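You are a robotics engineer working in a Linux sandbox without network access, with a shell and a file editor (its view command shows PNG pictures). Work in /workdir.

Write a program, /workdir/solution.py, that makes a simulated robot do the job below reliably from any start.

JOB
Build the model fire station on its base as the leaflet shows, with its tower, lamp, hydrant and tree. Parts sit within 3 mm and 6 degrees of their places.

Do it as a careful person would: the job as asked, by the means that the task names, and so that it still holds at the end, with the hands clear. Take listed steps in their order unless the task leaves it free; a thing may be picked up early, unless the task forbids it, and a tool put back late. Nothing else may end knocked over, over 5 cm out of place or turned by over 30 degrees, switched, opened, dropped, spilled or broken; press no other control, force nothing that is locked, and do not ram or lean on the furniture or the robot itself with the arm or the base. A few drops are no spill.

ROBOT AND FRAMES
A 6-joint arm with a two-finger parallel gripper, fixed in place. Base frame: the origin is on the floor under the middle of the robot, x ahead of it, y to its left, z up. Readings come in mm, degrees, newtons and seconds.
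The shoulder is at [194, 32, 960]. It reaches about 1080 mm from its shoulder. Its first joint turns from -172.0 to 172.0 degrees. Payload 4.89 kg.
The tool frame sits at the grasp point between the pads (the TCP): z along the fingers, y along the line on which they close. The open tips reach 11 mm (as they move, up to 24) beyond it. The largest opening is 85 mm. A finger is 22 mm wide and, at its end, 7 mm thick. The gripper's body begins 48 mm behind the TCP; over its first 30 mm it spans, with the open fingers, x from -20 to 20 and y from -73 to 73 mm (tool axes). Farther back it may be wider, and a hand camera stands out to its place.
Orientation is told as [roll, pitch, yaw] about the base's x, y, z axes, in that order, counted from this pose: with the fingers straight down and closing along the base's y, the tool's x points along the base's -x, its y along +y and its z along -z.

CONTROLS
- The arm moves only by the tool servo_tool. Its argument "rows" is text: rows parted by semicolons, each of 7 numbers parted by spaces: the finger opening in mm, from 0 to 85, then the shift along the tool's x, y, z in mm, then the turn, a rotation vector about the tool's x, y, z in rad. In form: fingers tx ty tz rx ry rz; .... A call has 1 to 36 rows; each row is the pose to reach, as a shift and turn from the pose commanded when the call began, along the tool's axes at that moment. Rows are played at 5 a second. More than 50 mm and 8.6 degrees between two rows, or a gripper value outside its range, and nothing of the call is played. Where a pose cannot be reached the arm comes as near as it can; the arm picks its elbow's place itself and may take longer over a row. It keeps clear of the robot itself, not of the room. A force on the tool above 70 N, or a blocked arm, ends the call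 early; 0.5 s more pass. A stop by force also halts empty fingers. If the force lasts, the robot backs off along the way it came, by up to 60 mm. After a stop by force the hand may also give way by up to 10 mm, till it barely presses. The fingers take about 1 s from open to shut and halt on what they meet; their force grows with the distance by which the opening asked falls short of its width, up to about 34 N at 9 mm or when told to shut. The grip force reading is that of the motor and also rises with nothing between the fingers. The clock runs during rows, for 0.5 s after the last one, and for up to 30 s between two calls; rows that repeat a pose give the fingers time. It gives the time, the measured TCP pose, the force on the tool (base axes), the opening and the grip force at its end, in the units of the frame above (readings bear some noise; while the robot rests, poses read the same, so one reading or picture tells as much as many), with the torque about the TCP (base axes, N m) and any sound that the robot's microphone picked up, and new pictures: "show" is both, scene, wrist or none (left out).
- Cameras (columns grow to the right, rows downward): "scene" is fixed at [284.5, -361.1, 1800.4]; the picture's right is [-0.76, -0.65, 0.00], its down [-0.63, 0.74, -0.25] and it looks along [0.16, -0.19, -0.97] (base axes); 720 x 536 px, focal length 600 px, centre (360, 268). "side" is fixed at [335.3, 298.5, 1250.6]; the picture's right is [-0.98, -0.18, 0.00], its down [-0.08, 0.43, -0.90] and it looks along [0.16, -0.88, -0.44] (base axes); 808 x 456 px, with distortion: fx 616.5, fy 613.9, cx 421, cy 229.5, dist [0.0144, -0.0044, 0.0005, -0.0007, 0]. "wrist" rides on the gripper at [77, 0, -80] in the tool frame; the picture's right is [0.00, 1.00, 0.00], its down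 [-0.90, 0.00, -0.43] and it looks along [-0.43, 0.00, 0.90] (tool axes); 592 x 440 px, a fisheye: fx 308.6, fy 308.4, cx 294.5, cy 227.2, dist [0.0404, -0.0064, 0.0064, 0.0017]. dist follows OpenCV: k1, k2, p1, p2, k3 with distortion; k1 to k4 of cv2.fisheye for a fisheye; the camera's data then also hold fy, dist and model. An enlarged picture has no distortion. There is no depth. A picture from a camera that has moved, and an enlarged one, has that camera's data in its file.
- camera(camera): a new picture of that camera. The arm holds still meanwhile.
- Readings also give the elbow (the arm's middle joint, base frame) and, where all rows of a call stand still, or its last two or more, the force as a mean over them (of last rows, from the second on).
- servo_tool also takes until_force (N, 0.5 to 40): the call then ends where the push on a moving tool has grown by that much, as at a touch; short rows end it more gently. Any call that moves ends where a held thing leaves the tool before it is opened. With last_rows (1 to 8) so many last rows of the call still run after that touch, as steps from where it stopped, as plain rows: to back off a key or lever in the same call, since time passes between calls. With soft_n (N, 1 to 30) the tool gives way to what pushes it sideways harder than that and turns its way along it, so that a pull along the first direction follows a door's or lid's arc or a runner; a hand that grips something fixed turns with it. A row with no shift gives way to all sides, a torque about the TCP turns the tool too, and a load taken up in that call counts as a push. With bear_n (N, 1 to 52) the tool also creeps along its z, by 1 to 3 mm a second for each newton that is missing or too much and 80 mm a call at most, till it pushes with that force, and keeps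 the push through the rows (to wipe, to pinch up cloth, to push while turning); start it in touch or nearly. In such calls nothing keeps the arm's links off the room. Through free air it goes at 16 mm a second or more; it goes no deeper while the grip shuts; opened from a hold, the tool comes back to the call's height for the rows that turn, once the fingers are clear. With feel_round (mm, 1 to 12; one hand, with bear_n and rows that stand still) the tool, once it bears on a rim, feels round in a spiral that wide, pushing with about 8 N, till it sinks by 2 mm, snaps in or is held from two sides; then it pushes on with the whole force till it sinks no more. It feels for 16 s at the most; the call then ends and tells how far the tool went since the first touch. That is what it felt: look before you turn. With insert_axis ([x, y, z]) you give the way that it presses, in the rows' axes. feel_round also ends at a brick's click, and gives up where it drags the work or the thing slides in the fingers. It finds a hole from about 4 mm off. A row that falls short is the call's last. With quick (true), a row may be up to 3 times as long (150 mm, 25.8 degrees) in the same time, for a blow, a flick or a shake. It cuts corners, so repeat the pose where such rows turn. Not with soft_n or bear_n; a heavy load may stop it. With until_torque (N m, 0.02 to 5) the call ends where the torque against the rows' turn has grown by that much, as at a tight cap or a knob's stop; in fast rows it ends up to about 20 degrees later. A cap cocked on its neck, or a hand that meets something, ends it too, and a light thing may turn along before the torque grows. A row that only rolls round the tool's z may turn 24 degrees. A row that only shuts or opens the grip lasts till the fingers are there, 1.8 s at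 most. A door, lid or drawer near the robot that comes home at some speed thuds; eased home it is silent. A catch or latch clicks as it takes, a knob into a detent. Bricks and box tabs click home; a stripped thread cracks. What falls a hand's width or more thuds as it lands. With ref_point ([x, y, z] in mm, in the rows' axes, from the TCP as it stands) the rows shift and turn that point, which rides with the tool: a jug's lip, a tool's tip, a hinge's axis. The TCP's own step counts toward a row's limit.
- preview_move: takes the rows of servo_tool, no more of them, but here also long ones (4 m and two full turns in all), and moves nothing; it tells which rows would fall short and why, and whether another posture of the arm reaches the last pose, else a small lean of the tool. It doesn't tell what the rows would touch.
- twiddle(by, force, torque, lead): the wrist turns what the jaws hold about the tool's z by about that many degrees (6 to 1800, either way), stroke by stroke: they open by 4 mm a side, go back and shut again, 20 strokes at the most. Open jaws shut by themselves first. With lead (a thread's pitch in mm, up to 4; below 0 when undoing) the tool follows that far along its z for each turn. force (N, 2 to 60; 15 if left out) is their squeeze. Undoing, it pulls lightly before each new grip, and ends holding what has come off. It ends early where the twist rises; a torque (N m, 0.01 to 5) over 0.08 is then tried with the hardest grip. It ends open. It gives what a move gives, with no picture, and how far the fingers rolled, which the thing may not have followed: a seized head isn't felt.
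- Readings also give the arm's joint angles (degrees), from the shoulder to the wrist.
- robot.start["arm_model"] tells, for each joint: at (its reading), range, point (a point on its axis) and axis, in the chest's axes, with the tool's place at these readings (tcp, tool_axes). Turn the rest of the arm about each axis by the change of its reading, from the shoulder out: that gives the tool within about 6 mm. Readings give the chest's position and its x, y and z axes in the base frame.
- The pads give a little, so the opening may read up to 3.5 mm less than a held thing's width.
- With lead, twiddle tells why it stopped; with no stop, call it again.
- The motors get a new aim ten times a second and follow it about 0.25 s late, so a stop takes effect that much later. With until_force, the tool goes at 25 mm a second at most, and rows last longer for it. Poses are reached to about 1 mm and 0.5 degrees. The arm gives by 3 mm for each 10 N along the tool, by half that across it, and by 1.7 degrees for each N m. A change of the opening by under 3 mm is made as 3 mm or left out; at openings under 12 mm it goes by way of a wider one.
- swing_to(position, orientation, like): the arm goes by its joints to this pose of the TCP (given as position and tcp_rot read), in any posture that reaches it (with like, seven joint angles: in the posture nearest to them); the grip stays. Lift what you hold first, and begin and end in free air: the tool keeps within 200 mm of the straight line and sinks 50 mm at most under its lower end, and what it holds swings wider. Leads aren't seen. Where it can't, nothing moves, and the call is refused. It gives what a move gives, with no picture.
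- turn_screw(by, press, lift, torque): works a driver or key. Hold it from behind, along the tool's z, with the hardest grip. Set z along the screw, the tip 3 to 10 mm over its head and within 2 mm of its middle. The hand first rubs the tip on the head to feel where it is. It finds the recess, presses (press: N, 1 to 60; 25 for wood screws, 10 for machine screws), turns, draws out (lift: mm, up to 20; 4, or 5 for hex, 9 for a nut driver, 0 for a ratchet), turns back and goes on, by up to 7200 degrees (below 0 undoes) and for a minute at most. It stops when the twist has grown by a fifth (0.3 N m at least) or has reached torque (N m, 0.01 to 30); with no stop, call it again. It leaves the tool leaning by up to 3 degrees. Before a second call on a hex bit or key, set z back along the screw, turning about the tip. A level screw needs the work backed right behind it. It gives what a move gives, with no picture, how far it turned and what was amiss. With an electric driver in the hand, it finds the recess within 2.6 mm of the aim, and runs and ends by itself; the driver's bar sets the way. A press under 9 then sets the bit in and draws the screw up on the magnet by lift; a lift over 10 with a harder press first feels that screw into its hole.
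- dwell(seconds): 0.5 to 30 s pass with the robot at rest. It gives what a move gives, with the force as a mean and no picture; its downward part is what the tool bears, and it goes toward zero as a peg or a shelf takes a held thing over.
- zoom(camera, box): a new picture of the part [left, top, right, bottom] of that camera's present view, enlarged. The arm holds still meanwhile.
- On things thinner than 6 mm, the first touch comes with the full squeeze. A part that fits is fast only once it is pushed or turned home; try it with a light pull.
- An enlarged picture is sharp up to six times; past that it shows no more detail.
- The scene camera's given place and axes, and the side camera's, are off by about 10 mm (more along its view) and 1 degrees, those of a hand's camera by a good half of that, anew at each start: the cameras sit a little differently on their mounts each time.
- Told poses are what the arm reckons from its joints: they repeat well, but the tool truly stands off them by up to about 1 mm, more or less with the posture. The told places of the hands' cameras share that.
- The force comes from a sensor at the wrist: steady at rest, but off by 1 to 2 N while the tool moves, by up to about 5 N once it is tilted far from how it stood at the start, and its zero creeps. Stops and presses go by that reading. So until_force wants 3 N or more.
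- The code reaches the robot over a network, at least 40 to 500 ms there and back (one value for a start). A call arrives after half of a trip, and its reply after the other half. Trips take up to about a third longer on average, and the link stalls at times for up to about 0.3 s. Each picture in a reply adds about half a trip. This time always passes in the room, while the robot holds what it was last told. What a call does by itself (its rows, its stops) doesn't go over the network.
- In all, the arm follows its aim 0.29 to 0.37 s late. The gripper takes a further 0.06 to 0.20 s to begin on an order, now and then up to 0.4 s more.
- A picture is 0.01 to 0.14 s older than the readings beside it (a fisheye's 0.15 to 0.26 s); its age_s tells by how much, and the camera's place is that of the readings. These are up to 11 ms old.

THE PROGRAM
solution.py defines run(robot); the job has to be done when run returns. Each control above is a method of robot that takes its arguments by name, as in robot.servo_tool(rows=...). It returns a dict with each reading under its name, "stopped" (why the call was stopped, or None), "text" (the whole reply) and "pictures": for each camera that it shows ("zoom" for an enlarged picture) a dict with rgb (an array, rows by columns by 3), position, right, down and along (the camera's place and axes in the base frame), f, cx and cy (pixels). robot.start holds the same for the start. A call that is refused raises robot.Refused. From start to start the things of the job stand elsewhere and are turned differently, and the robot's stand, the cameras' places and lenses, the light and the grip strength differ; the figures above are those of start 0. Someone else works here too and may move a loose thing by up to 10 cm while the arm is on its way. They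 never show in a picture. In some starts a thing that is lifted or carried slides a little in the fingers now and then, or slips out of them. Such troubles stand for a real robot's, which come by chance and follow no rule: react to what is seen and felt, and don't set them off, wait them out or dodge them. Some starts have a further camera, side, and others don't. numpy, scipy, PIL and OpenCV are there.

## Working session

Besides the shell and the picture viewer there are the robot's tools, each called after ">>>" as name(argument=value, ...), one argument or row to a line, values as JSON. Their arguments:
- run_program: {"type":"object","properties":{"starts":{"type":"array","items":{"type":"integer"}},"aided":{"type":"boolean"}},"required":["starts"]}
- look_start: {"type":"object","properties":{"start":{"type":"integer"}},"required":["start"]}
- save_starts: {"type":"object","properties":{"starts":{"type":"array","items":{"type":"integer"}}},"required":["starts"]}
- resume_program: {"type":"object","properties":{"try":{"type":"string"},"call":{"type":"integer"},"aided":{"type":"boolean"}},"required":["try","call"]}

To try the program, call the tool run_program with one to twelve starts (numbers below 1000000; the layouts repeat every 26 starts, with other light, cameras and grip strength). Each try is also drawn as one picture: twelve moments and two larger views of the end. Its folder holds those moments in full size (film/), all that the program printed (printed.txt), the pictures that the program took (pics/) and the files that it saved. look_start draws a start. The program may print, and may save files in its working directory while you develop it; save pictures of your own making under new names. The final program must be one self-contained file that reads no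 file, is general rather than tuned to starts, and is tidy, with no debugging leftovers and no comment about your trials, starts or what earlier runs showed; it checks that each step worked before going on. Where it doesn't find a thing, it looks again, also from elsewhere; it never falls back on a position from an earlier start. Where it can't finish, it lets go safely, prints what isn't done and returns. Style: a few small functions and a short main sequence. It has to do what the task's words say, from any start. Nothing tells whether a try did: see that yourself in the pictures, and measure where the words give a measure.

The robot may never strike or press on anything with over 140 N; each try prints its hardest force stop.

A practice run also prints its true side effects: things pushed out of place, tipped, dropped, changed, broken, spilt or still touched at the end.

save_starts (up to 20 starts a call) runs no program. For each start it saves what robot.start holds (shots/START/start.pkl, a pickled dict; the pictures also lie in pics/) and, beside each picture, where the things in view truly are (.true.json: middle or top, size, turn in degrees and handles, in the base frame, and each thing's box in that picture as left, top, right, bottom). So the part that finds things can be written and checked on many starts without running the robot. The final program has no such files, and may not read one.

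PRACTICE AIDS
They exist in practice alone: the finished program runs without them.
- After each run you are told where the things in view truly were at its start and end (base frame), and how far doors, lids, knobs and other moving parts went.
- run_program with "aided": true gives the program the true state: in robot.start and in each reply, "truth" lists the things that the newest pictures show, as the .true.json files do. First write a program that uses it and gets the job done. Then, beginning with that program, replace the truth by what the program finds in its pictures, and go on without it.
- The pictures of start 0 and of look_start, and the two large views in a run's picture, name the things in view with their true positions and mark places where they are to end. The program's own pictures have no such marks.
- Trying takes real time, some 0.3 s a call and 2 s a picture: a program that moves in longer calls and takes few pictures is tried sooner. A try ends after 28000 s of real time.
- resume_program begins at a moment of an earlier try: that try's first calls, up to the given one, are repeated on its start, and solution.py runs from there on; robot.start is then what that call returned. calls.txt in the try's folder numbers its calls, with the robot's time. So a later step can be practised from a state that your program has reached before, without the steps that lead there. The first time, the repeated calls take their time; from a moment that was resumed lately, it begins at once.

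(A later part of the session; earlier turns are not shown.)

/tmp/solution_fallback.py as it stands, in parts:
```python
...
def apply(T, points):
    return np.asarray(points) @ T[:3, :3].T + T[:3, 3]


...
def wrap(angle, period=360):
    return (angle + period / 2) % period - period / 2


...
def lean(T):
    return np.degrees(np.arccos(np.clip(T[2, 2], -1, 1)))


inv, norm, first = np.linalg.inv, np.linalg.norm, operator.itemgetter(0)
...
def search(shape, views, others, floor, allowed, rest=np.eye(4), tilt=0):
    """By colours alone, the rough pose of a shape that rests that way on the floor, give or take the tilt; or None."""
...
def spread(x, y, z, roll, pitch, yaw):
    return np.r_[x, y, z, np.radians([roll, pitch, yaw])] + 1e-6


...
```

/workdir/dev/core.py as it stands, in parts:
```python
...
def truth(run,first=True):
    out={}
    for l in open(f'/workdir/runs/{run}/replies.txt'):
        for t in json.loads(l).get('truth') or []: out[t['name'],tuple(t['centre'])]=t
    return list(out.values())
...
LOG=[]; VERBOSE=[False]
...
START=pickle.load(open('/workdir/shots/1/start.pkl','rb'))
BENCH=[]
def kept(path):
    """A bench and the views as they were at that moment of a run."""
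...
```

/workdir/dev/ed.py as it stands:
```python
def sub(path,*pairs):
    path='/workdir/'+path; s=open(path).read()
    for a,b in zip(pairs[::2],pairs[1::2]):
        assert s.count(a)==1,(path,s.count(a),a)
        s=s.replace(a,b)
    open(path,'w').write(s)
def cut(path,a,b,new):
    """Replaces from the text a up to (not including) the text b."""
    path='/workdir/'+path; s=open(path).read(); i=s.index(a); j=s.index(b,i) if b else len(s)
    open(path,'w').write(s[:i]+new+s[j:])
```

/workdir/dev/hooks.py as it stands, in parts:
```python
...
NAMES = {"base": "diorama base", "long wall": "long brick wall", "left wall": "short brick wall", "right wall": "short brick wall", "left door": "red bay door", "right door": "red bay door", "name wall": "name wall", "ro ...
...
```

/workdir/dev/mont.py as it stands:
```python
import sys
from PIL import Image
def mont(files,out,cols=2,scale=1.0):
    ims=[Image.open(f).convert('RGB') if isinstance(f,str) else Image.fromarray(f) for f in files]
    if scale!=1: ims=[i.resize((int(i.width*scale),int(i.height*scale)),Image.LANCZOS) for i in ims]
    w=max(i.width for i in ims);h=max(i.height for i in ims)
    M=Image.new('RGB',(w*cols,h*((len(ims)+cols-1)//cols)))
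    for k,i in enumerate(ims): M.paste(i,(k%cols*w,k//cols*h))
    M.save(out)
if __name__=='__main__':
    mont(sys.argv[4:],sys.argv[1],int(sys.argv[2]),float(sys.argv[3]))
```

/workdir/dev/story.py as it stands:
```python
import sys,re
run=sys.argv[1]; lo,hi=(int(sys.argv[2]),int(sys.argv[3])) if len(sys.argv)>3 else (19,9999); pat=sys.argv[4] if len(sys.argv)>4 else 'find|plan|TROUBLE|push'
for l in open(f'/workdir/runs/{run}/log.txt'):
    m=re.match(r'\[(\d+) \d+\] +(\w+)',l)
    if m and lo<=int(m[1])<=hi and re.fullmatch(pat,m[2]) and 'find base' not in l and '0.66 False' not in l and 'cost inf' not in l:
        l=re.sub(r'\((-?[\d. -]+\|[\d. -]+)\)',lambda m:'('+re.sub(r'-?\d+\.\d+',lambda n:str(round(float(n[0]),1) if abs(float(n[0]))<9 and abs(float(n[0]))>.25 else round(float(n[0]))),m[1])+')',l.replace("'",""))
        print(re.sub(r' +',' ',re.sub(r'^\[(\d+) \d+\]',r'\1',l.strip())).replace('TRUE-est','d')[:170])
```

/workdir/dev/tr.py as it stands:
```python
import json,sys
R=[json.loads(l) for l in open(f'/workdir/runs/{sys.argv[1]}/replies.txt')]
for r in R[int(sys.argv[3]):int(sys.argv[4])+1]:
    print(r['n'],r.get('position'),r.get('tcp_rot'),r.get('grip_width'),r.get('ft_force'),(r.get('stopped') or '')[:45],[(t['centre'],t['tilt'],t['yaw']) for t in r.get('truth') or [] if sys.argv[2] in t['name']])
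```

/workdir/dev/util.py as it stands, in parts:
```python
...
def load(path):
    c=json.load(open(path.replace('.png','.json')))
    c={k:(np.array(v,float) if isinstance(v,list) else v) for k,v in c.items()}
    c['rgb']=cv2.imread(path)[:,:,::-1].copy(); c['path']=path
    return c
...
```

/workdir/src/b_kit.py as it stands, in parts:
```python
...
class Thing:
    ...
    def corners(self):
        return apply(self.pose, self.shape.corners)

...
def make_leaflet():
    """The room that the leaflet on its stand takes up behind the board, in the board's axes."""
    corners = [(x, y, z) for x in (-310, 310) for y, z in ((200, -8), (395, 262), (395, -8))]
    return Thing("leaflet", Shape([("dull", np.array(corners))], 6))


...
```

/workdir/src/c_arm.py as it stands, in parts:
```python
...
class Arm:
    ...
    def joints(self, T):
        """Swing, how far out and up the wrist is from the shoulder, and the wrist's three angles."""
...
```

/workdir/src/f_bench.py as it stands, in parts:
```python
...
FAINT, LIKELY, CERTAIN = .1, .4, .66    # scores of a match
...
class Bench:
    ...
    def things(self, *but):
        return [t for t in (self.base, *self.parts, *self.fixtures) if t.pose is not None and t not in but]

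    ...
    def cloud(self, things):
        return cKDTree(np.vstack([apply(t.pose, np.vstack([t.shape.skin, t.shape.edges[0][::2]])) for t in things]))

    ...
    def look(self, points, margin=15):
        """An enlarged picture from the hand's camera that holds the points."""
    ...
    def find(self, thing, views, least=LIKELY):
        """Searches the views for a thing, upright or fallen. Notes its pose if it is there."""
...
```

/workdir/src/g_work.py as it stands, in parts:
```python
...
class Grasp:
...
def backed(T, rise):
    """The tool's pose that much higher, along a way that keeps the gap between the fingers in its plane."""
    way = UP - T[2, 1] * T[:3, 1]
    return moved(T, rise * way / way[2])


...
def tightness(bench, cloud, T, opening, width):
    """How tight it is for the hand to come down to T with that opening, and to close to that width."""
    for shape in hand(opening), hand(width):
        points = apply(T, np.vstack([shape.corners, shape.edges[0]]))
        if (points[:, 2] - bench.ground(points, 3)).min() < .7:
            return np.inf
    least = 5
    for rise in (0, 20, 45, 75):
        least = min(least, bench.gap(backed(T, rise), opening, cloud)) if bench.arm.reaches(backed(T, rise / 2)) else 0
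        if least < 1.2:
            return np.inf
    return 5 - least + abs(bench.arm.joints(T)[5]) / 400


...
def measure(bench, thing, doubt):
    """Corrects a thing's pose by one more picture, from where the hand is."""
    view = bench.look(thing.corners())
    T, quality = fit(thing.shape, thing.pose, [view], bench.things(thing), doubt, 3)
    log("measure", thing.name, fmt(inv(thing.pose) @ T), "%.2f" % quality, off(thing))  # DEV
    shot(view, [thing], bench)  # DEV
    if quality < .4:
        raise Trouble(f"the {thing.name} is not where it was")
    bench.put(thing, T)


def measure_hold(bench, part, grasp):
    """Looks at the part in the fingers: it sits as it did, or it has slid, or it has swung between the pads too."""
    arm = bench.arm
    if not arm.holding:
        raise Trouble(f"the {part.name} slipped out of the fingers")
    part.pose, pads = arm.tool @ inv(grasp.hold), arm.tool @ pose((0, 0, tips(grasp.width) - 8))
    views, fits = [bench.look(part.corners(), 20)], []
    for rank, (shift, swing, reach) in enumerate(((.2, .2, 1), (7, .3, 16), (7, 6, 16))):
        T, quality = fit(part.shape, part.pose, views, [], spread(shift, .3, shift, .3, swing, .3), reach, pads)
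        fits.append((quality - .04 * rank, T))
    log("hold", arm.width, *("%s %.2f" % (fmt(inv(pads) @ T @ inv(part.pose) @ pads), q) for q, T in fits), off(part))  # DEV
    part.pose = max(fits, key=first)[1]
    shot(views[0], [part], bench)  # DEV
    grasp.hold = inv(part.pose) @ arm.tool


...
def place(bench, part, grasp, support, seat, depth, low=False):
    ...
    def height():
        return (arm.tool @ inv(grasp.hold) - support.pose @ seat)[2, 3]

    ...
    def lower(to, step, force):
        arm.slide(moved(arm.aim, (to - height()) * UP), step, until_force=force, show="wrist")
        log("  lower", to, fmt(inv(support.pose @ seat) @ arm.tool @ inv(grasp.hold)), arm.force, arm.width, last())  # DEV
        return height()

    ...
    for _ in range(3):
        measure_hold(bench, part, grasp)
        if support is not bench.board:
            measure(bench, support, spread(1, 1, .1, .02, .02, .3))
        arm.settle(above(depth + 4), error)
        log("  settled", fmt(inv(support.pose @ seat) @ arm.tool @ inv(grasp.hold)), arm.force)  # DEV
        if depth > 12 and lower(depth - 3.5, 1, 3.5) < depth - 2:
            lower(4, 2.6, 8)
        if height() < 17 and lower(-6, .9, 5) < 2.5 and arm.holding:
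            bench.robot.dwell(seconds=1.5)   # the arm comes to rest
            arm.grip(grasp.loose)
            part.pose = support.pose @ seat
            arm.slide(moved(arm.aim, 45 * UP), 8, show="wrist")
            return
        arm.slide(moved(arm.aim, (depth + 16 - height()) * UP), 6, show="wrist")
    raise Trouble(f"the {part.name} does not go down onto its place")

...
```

View /tmp/m.png

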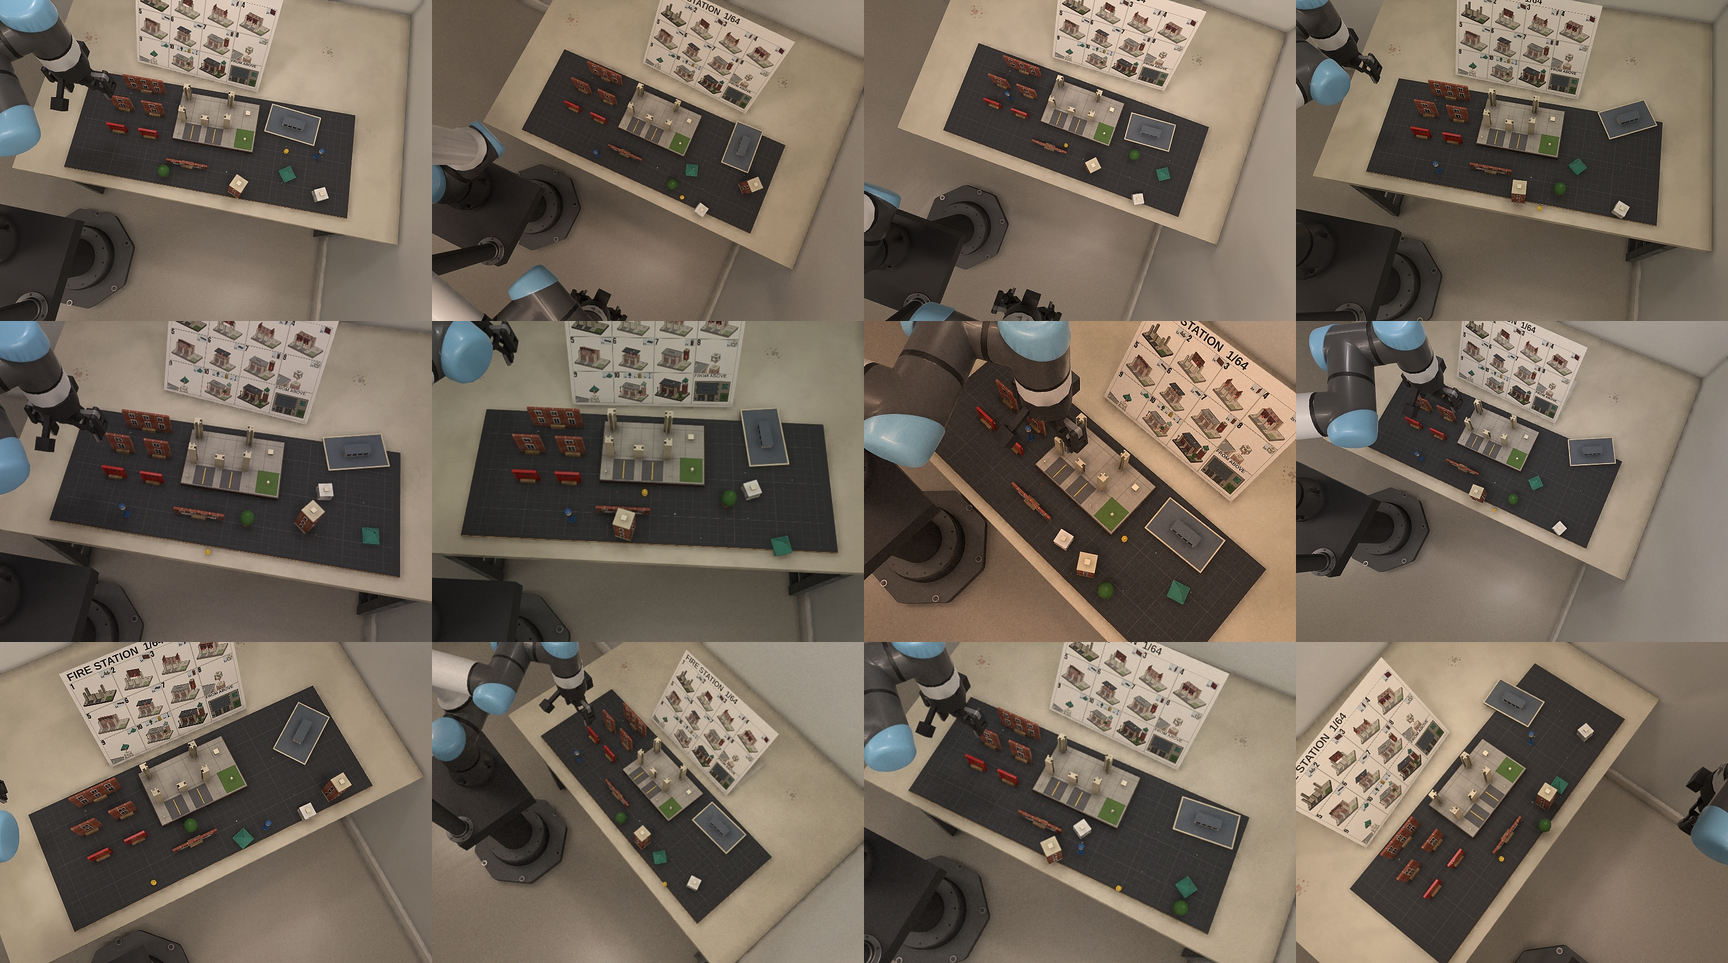

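```bash
cd /workdir/dev; f=$(for r in 032_start12 032_start141 032_start13 023_start9; do n=$(grep -A6 'plan roof' ../runs/$r/log.txt | grep -m1 'measure base' | sed 's/\[\([0-9]*\).*/\1/'); printf "../runs/$r/s%04d_base.jpg " $n; done); ls $f; rm /tmp/m.png; python3 mont.py /tmp/m.png 4 .7 $(ls $f)
```

```text
../runs/023_start9/s0201_base.jpg
../runs/032_start12/s0470_base.jpg
../runs/032_start13/s1125_base.jpg
../runs/032_start141/s0268_base.jpg
```

View /tmp/m.png

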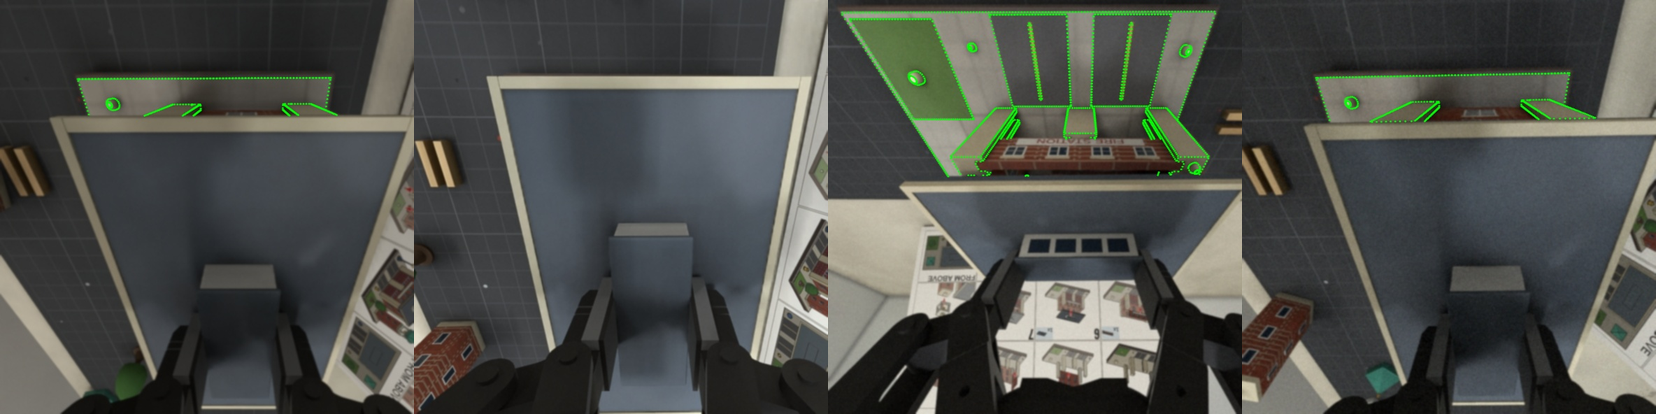

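```bash
cd /workdir/dev; python3 - <<'EOF'
from ed import *
sub('src/g_work.py','''    if quality < .4:
''','''    if 0 < quality < .4:   # at 0 it is hidden, and stays as it was known
''')
EOF
python3 story.py 032_start141 | grep -E 'tree|belfry|hydrant'; echo; python3 story.py 032_start10 19 330 | grep -E 'long|TROUBLE'; echo; python3 story.py 032_start13 19 520 | grep -E 'long|left wall|TROUBLE'
```

```text
19 find tree 4 0.73 ((352 -422 748 | 0 0 -21), d [-0.6 -0.3 0.2] tilt 0)
19 find hydrant 4 0.74 ((495 -777 748 | 0 0 -162), d [0. 0.9 0.5] tilt 0)
19 find belfry 4 0.43 ((245 -982 777 | 180 0 -84), d [131.4 88.8 8.6] tilt 0)
338 find belfry 3 0.40 False
338 TROUBLE the belfry is not where it was []
351 find belfry 4 0.68 ((376 -893 748 | 0 0 -65), d [-0.4 0.4 0.4] tilt 0)
355 find belfry 2 0.86 ((377 -893 748 | 0 0 -64), d [-0.8 0.2 0.3] tilt 0)
355 plan belfry cost 2.3 ((-3.9 0 35 | 180 12 180), 58, (589 -636 872 | 0 0 -89))
380 find belfry 4 0.46 ((523 -779 785 | -180 0 13), d [ 0.9 -4.6 -1.4] tilt 90)
386 find belfry 3 0.64 ((520 -766 764 | 77 90 0), d [-0.5 -0.1 0.5] tilt 90)
386 plan belfry cost 6.0 ((-20 0 20 | 0 78 0), 58, (378 -569 765 | 90 90 0))
414 find belfry 3 0.74 ((378 -569 764 | 90 90 0), d [-0.4 0.5 0.5] tilt 90)
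414 plan belfry cost 7.5 ((-13 0 30 | 180 45 180), 58, (589 -636 872 | 0 0 0.8))
469 find tree 2 0.81 ((351 -422 748 | 0 0 -20), d [-0.3 0.1 0.5] tilt 0)
469 plan tree cost 0.2 ((0 0 45 | 180 0 180), 58.3, (503 -642 768 | 0 0 -134))
494 find tree 4 0.40 False
494 find tree 4 0.34 ((539 -590 759 | -50 -33 169), d [-6.1 -0.3 7.3] tilt 95)
500 find tree 3 0.40 False
500 TROUBLE the tree is not where it was []
513 find tree 4 0.40 False
513 find tree 4 0.32 ((594 -639 779 | 75 -44 -93), d [-20.9 11.7 -0.6] tilt 95)
519 find tree 3 0.40 False
519 TROUBLE the tree is not where it was []
532 find tree 4 0.40 False
532 find tree 4 0.49 ((517 -595 787 | 105 72 59), d [-1.1 0.6 0.4] tilt 95)
539 find tree 3 0.53 ((516 -595 787 | 103 72 57), d [-0.6 0.3 0.3] tilt 95)
539 push tree None
539 TROUBLE there is no way to get at the tree []
558 find tree 3 0.58 ((516 -594 787 | 102 71 56), d [-0.5 0.2 0.5] tilt 95)
558 push tree None
558 TROUBLE there is no way to get at the tree []
575 find hydrant 2 0.98 ((495 -777 749 | 0 0 -161), d [-0. 0.7 -0.1] tilt 0)
575 plan hydrant cost 1.3 ((0 0 30 | 180 0 180), 36, (484 -590 768 | 0 0 -179))
600 find hydrant 4 0.75 ((486 -611 768 | 0 0 -89), d [0.1 0.7 0.3] tilt 0)
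604 find hydrant 2 0.98 ((486 -610 769 | 0 0 -88), d [ 0. 0.2 -0.2] tilt 0)
604 plan hydrant cost 2.8 ((0 0 30 | 180 0 180), 36, (484 -590 768 | 0 0 -179))
650 TROUBLE the hydrant does not go down onto its place []
667 find hydrant 2 0.96 ((486 -611 769 | 0 0 -120), d [-0.7 -0. -0.1] tilt 0)
667 plan hydrant cost 4.7 ((4.2 0 30 | 180 -12 180), 36, (484 -590 768 | 0 0 -179))

19 find long wall 4 0.79 ((566 -267 748 | 0 0 -90), d [-0.1 0.4 0.4] tilt 0)
23 find long wall 2 0.74 ((566 -267 747 | 0 0 -90), d [-0.3 0.3 0.8] tilt 0)
23 plan long wall cost 0.2 ((0 0 76 | 180 0 180), 30, (556 -478 768 | 0 0 -90))
35 TROUBLE the arm was stopped on its way, or lost what it held [test drop]
48 find long wall 4 0.40 False
48 find long wall 4 0.24 ((560 -475 768 | 0 0 -91), d [-5.8 9.4 52.1] tilt 42)
52 find long wall 2 0.44 ((391 -487 751 | 90 0 -22), d [179. 59.9 111. ] tilt 42)
52 plan long wall cost 15.1 ((1.4 13 42 | 90 0 38), 85, (505 -132 811 | 0 90 0))
64 TROUBLE the arm was stopped on its way, or lost what it held [test drop, heard: thud]
77 find long wall 4 0.40 False
77 find long wall 4 0.32 ((607 -507 748 | 0 0 89), d [-48.9 40.9 72.2] tilt 41)
81 find long wall 2 0.40 False
81 TROUBLE the long wall is not where it was []
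94 find long wall 4 0.65 ((667 -463 811 | 149 0 -91), d [0.9 0.1 1.8] tilt 149)
100 find long wall 3 0.40 False
100 TROUBLE the long wall is not where it was []
113 find long wall 4 0.55 ((706 -464 743 | 90 0 -91), d [-18.4 0.7 34.1] tilt 149)
119 find long wall 3 0.51 ((663 -463 813 | -152 0 89), d [2.3 0.2 1.3] tilt 149)
119 push long wall None
119 TROUBLE there is no way to get at the long wall []
148 TROUBLE the arm was stopped on its way, or lost what it held [test drop]
234 TROUBLE the arm was stopped on its way, or lost what it held [test drop, heard: thud]
302 TROUBLE the left door does not go down onto its place []

19 find long wall 4 0.70 ((773 -201 748 | 0 0 -90), d [ 0.1 0.1 -0.1] tilt 0)
19 find left wall 4 0.76 ((698 -246 748 | 0 0 90), d [-0.1 0.2 -0.2] tilt 0)
23 find long wall 2 0.72 ((773 -201 748 | 0 0 -90), d [-0.1 -0. 0.4] tilt 0)
23 plan long wall cost 0.3 ((0 0 76 | 180 0 180), 30, (763 -411 768 | 0 0 -90))
35 TROUBLE the arm was stopped on its way, or lost what it held [test drop]
48 find long wall 4 0.40 False
48 find long wall 4 0.44 ((768 -423 886 | 173 40 -100), d [-5.6 0.2 11. ] tilt 42)
54 find long wall 3 0.50 ((558 -458 751 | 90 0 51), d [171.3 88.5 113.6] tilt 42)
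54 plan long wall cost 13.9 ((39 13 42 | -90 0 135), 85, (576 -65 811 | 0 -90 0))
66 TROUBLE the arm was stopped on its way, or lost what it held [test drop, heard: thud]
79 find long wall 4 0.40 False
79 find long wall 4 0.35 ((784 -422 783 | -51 32 3.0), d [-33.7 -7.4 60.2] tilt 42)
85 find long wall 3 0.55 ((594 -282 751 | 90 0 103), d [ 91.5 -104.6 51.6] tilt 36)
85 plan long wall cost 6.1 ((-39 9 42 | -90 0 180), 85, (534 -24 751 | 90 0 0))
85 plan left wall cost 0.2 ((0 0 76 | 180 0 180), 30, (534 -65 748 | 0 0 0))
97 TROUBLE the arm was stopped on its way, or lost what it held [test drop, heard: thud]
110 find long wall 4 0.40 False
110 find left wall 4 0.40 False
110 find long wall 4 0.37 ((418 -58 740 | 0 0 -44), d [ 307.8 -319.6 20.7] tilt 36)
110 find left wall 4 0.37 ((730 -341 768 | 0 0 -4.2), d [-32.3 194.6 -20.2] tilt 0)
114 find long wall 2 0.40 False
114 TROUBLE the long wall is not where it was []
127 find long wall 4 0.50 ((425 -22 789 | -86 43 -132), d [ 270.8 -327.1 11.8] tilt 36)
133 find long wall 3 0.40 False
133 TROUBLE the long wall is not where it was []
150 find left wall 2 0.40 False
150 TROUBLE the left wall is not where it was []
163 find left wall 4 0.54 ((719 -357 812 | -90 -54 180), d [-20.7 252.6 -21.9] tilt 0)
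169 find left wall 3 0.58 ((720 -357 812 | -91 -53 180), d [-21.8 253.1 -21.2] tilt 0)
169 plan left wall cost 6.2 ((5.0 6.9 42 | 90 0 -52), 85, (492 -65 780 | 180 -90 0))
176 TROUBLE the fingers met something on the way down to the left wall [stopped in row 12: the force on the tool]
195 find left wall 3 0.55 ((692 -254 751 | 90 0 31), d [-15.7 143.8 38.6] tilt 0)
195 plan left wall cost 1.3 ((0 16 21 | 90 90 0), 85, (534 -24 751 | 90 0 0))
200 TROUBLE the left wall is not where it was []
213 find left wall 4 0.52 ((471 -99 764 | 101 12 -133), d [ -1. 4.9 -10.7] tilt 83)
219 find left wall 3 0.40 False
219 TROUBLE the left wall is not where it was []
232 find left wall 4 0.52 ((424 -44 750 | 71 2.9 51), d [-14. 3.8 -18.7] tilt 83)
238 find left wall 3 0.40 False
238 TROUBLE the left wall is not where it was []
267 TROUBLE the arm was stopped on its way, or lost what it held [test drop]
348 TROUBLE the right wall does not go down onto its place []
412 TROUBLE the arm was stopped on its way, or lost what it held [test drop]
473 TROUBLE the left door does not go down onto its place []
```

```bash
cd /workdir/dev; python3 story.py 032_start141 605 642 'hold|measure|lower|settled' | cut -c1-150; echo; python3 story.py 032_start10 250 294 'plan|hold|measure|lower|settled' | cut -c1-150
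```

```text
609 measure hydrant (-0.3 0 0 | 0 0 0) 0.98 d [ 0. 0.2 -0.2] tilt 0
614 measure hydrant (0 0.6 0 | 0 0 0) 0.90 d [-0.1 -0. -0.1] tilt 0
618 hold 11.9 (0 0 0 | 0 0 0) 0.21 (-6.8 0 -8.2 | 0 0 0) 0.21 (-13 0 -9 | 0 -5.1 0) 0.20 d [-0.5 0.6 -0. ] tilt 0
619 measure base (0 0 0 | 0 0 0) 0.94 d [-0.1 -0.1 0.3] tilt 0
624 settled (-0.4 0 10 | 0 0 0) [ 4.4 -1.6 1.4]
625 lower -6 (-0.5 0.3 8.1 | 0 0 0) [ 3.7 -0.1 0.8] 11.9 [stopped in row 7: the force on the tool ]
627 hold 11.9 (0 0 0 | 0 0 0) 0.21 (-2.5 0 -0.6 | 0 0 0) 0.16 (-5.0 0 -8.4 | 0 0.5 0) 0.15 d [ 6.8 -0. -7.5] tilt 6
628 measure base (0 0 0 | 0 0 0) 0.95 d [-0.2 -0.1 0.3] tilt 0
632 settled (0.3 -0.3 10 | 0 0 0) [ 2.7 -0.4 1.1]
633 lower -6 (0 0 8.7 | 0 0 0) [ 1.8 -0.4 0.8] 11.9 [stopped in row 6: the force on the tool ]
635 hold 11.9 (0 0 0 | 0 0 0) 0.20 (-13 0 -11 | 0 0 0) 0.17 (5.6 0 6.5 | 0 -1.4 0) 0.13 d [ 7.3 -0. -7.5] tilt 9
636 measure base (0 0 0 | 0 0 0) 0.95 d [-0. -0.1 0.3] tilt 0
640 settled (0 0 10 | 0 0 0) [ 0.9 -0.1 0.4]
641 lower -6 (0 -0.3 8.8 | 0 0 0) [0.9 0.1 1.1] 11.9 [stopped in row 6: the force on the tool ]

251 plan left door cost 16.8 ((19 0 55 | 180 -22 180), 14, (479 -442 768 | 0 0 -90))
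257 measure left door (-0.4 -0.4 0 | 0 0 0) 1.00 d [ 0.3 -0.3 -0. ] tilt 0
262 measure left door (-0.4 -0.3 0 | 0 0 -0.5) 0.97 d [-0. 0.2 0. ] tilt 0
267 hold 6.0 (0 0 0 | 0 0 0) 0.98 (0 0 0.4 | 0 0 0) 0.94 (0 0 0 | 0 1.8 0) 0.90 d [0.4 0.3 0.4] tilt 0
268 measure base (0 -0.3 0 | 0 0 0) 0.81 d [-0.1 0. 0.5] tilt 0
269 settled (0 0 88 | 0 0 0) [0.2 0.1 0. ]
270 lower 80.5 (0 0 80 | 0 0 0) [0.6 0.6 0.1] 6.0 []
271 lower 4 (-0.5 0 13 | 0 0 0) [-0.2 -0.2 -1. ] 6.0 [stopped in row 29: the force on the tool]
272 lower -6 (-0.4 0 13 | 0 0 0) [-0.3 -0.2 -1. ] 6.0 [stopped in row 4: the force on the tool ]
274 hold 6.0 (0 0 0 | 0 0 0) 0.99 (0 0 0.3 | 0 0 0) 0.94 (0 0 0 | 0 1.8 0) 0.90 d [ 0.7 -0.2 0.2] tilt 0
275 measure base (0 0.3 0 | 0 0 0) 0.83 d [0.2 0.1 0.5] tilt 0
276 settled (0 0 88 | 0 0 0) [ 0.1 0.2 -0.5]
277 lower 80.5 (0 0 80 | 0 0 0) [ 0.2 0.3 -0.8] 6.0 []
278 lower 4 (-0.5 -0.3 13 | 0 0 0) [ 0. 0.5 -0.7] 6.0 [stopped in row 29: the force on the tool]
279 lower -6 (-0.4 -0.4 13 | 0 0 0) [-0.1 0.5 0. ] 6.0 [stopped in row 3: the force on the tool ]
281 hold 6.0 (0 0 0 | 0 0 0) 0.98 (0 0 0.5 | 0 0 0) 0.94 (0 0 0.3 | 0 1.9 0) 0.91 d [ 0.5 -0.5 0. ] tilt 0
282 measure base (0 0 0 | 0 0 0) 0.82 d [-0.1 0. 0.5] tilt 0
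286 settled (0 -0.4 88 | 0 0 0) [ 0.9 -0.1 0.2]
287 lower 80.5 (-0.3 -0.6 80 | 0 0 0) [0.5 0.5 0.5] 6.0 []
288 lower 4 (-0.7 0 13 | 0 0 0) [ 0.3 0.8 -0.2] 6.0 [stopped in row 30: the force on the tool]
289 lower -6 (-0.8 0 13 | 0 0 0) [ 0.3 0.8 -0.4] 6.0 [stopped in row 2: the force on the tool ]
294 hold 6.0 (0 0 0 | 0 0 0) 0.99 (0 0 0 | 0 0 0) 0.95 (0 0 0 | 0 1.5 0) 0.91 d [-0. 0.7 0.4] tilt 0
```

```bash
cd /workdir/dev; R=../runs/032_start141; rm /tmp/m.png; python3 mont.py /tmp/m.png 4 .6 $R/s0614_hydrant.jpg $R/s0618_hydrant.jpg $R/s0619_base.jpg $R/s0627_hydrant.jpg; python3 tr.py 032_start141 hydrant 614 627 | cut -c1-170
```

```text
614 None None None None  [([486.0, -610.0, 777.0], 0, 29.0)]
615 [486.3, -609.4, 818.5] [-0.4, 0.1, -118.1] 11.9 [0.8, 0.3, -0.2]  [([486.0, -610.0, 797.0], 0, 29.0)]
616 [483.8, -589.4, 911.2] [-0.2, -0.1, -179.0] 11.9 [0.8, -0.4, 0.8]  [([483.0, -590.0, 889.0], 0, -31.0)]
617 [483.8, -589.3, 828.2] [-0.2, -0.1, -179.0] 11.9 [0.7, 0.0, 1.3]  [([483.0, -589.0, 806.0], 0, -31.0)]
618 None None None None  [([483.0, -589.0, 806.0], 0, -31.0)]
619 None None None None  [([483.0, -589.0, 806.0], 0, -31.0)]
620 [491.6, -589.5, 803.4] [0.0, 0.0, -179.0] 11.9 [1.1, -0.4, 7.1]  [([490.0, -590.0, 782.0], 10, -32.0)]
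621 [493.1, -589.7, 802.6] [-0.1, 0.4, -179.0] 11.9 [6.0, -2.0, 4.7]  [([492.0, -590.0, 781.0], 7, -32.0)]
622 [492.1, -589.0, 799.4] [-0.2, 0.3, -179.1] 11.9 [4.6, -1.1, 1.1]  [([492.0, -589.0, 778.0], 1, -32.0)]
623 [491.5, -589.7, 800.9] [-0.6, -0.1, -179.0] 11.9 [5.1, -0.7, 1.1]  [([491.0, -590.0, 780.0], 3, -32.0)]
624 [491.6, -589.8, 800.2] [-0.6, 0.0, -179.1] 11.9 [4.4, -1.6, 1.4]  [([491.0, -590.0, 779.0], 3, -32.0)]
625 [491.5, -589.6, 798.6] [-0.2, 0.0, -179.1] 11.9 [3.7, -0.1, 0.8] stopped in row 7: the force on the tool chang [([491.0, -590.0, 777.0], 3, -32.0)]
626 [490.5, -589.8, 812.3] [-0.2, -0.2, -179.1] 11.9 [0.9, 0.3, -0.1]  [([490.0, -590.0, 791.0], 6, -32.0)]
627 None None None None  [([490.0, -590.0, 791.0], 6, -32.0)]
```

View /tmp/m.png

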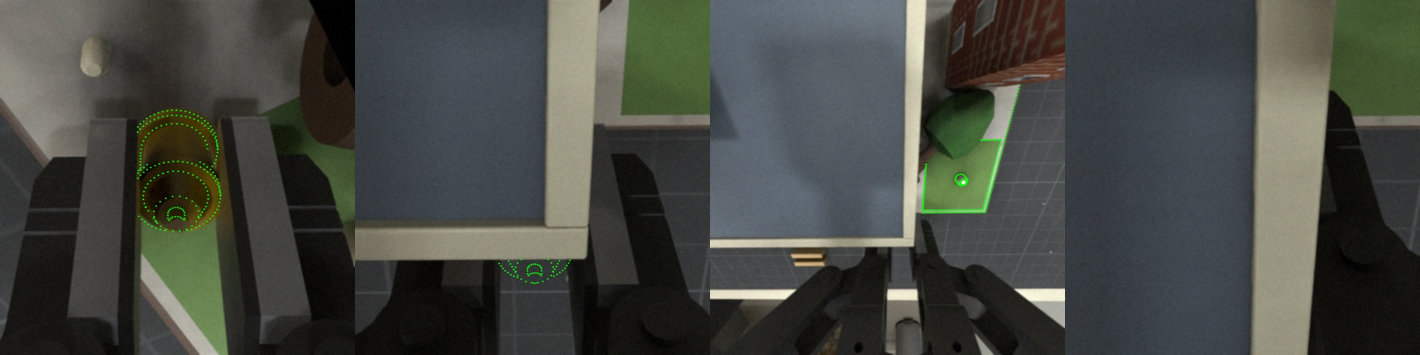

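```bash
cd /workdir/dev; python3 - <<'EOF'
from ed import *
sub('src/g_work.py','''    """How tight it is for the hand to come down to T with that opening, and to close to that width."""''',
'''    """How tight it is for the hand to come down to T with that opening, to close to that width, and to see it."""''',
'''    least = 5
''','''    least, sight = 5, np.linspace(bench.arm.mount[:3, 3], (0, 0, 15), 30)[:-4]
''','''    return 5 - least + abs(bench.arm.joints(T)[5]) / 400''','''    blind = any(cloud.query(apply(backed(T, rise), sight), distance_upper_bound=5)[0].min() < 5 for rise in (20, 35))
    return 5 - least + 3 * blind + abs(bench.arm.joints(T)[5]) / 400''',
'''views, [], spread(shift, .3, shift, .3, swing, .3), reach, pads)
        fits.append((quality - .04 * rank, T))''','''views, others, spread(shift, .3, shift, .3, swing, .3), reach, pads)
        fits.append((max(quality, .45) - .04 * rank, T))''',
'''    views, fits = [bench.look(part.corners(), 20)], []''','''    views, others, fits = [bench.look(part.corners(), 20)], bench.things(part), []''',
'''        if height() < 17 and lower(-6, .9, 5) < 2.5 and arm.holding:''','''        if height() < 20 and lower(-6, .9, 5) < (20 if depth > 12 else 2.5) and arm.holding:   # slots guide it home''')
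sub('src/b_kit.py','((200, -8), (395, 262), (395, -8))','((186, -8), (352, 262), (395, -8))')
EOF
cat > bm.py <<'EOF'
# benchmark of finding fallen parts on kept views: bm.py make | bm.py run part nparts [filter]
from core import *
def truth_at(run,n,span):
    out=[]
    for l in open(run+'/replies.txt'):
        r=json.loads(l)
        if n-span<=r['n']<=n: out+=r.get('truth') or []
    return list({(t['name'],tuple(np.round(np.array(t['centre'])/8))):t for t in out}.values())
if sys.argv[1]=='make':
    cases=[]; seen={}
    for f in sorted(f for g in sys.argv[2:] for f in glob.glob(f'../runs/{g}_*/k*.pkl')):
        run,n=os.path.dirname(f),int(f[-8:-4]); d=pickle.load(open(f,'rb'))
        if not BENCH: BENCH.append(Bench(NS(start=START)))
        by={p.name:p for p in BENCH[0].parts}; tr=truth_at(run,n,5 if d['thing'] else 12)
        mid={k:apply(T,by[k].shape.middle) for k,(T,_) in d['poses'].items() if T is not None and k in by}
        for k in [d['thing']] if d['thing'] else [k for k in d['poses'] if k not in mid and n>25]:
            if k not in by or len(d['poses'])<14 and d['thing'] is None and 0: continue
            c=[t for t in tr if t['name']==NAMES[k] and all(norm(t['centre']-m)>12 for j,m in mid.items() if j!=k) and t['centre'][2]>700]
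            if len(c)==1 and c[0]['tilt']>5:
                key=(run,k,tuple(np.round(np.array(c[0]['centre'])/10)),bool(d['thing'])); seen[key]=seen.get(key,0)+1
                if seen[key]<3: cases.append((f,k,c[0]['centre'],c[0]['tilt']))
    json.dump(cases,open('/tmp/cases.json','w')); print(len(cases))
else:
    for f,k,c,tilt in [c for c in json.load(open('/tmp/cases.json')) if len(sys.argv)<5 or re.search(sys.argv[4],c[0]+' '+c[1])][int(sys.argv[2])::int(sys.argv[3])]:
        b,by,views,d=kept(f); p=by[k]; t0=time.time()
        for q in b.parts:
            if q.name not in d['poses']: q.pose=None
        ok=b.find(p,views,FAINT); e=norm(apply(p.pose,p.shape.middle)-c) if ok else 999; a=abs(wrap(lean(p.pose)-tilt,180)) if ok else 99
        if ok and (p.windows or k=='belfry'): a=min(a,abs(wrap(lean(p.pose)+tilt,180)))
        print('OK ' if e<(7 if k=='spire' else 4) and a<5 else 'near' if e<25 else 'BAD',f[8:-4],k,'close' if d['thing'] else 'wide','tilt',tilt,'z',c[2],'score',LOG[-1][3],'err %.0f %.0f'%(e,a),'%.0fs'%(time.time()-t0),flush=True)
EOF
cat > bm.sh <<'EOF'
cd /workdir/dev; python3 bm.py run 0 2 "$2" > /tmp/bm0.txt 2>&1 & python3 bm.py run 1 2 "$2" > /tmp/bm1.txt 2>&1; wait
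sort -k2 /tmp/bm0.txt /tmp/bm1.txt > /tmp/bm_$1.txt; for w in close wide; do echo $w $(grep $w /tmp/bm_$1.txt | cut -d' ' -f1 | sort | uniq -c); done; awk '{s+=$NF} END {print s" s"}' /tmp/bm_$1.txt
EOF
python3 bm.py make 023 024 032; timeout 570 bash bm.sh old
```

```text
84
close 9 BAD 40 OK 5 near
wide 12 BAD 14 OK 4 near
423 s
```

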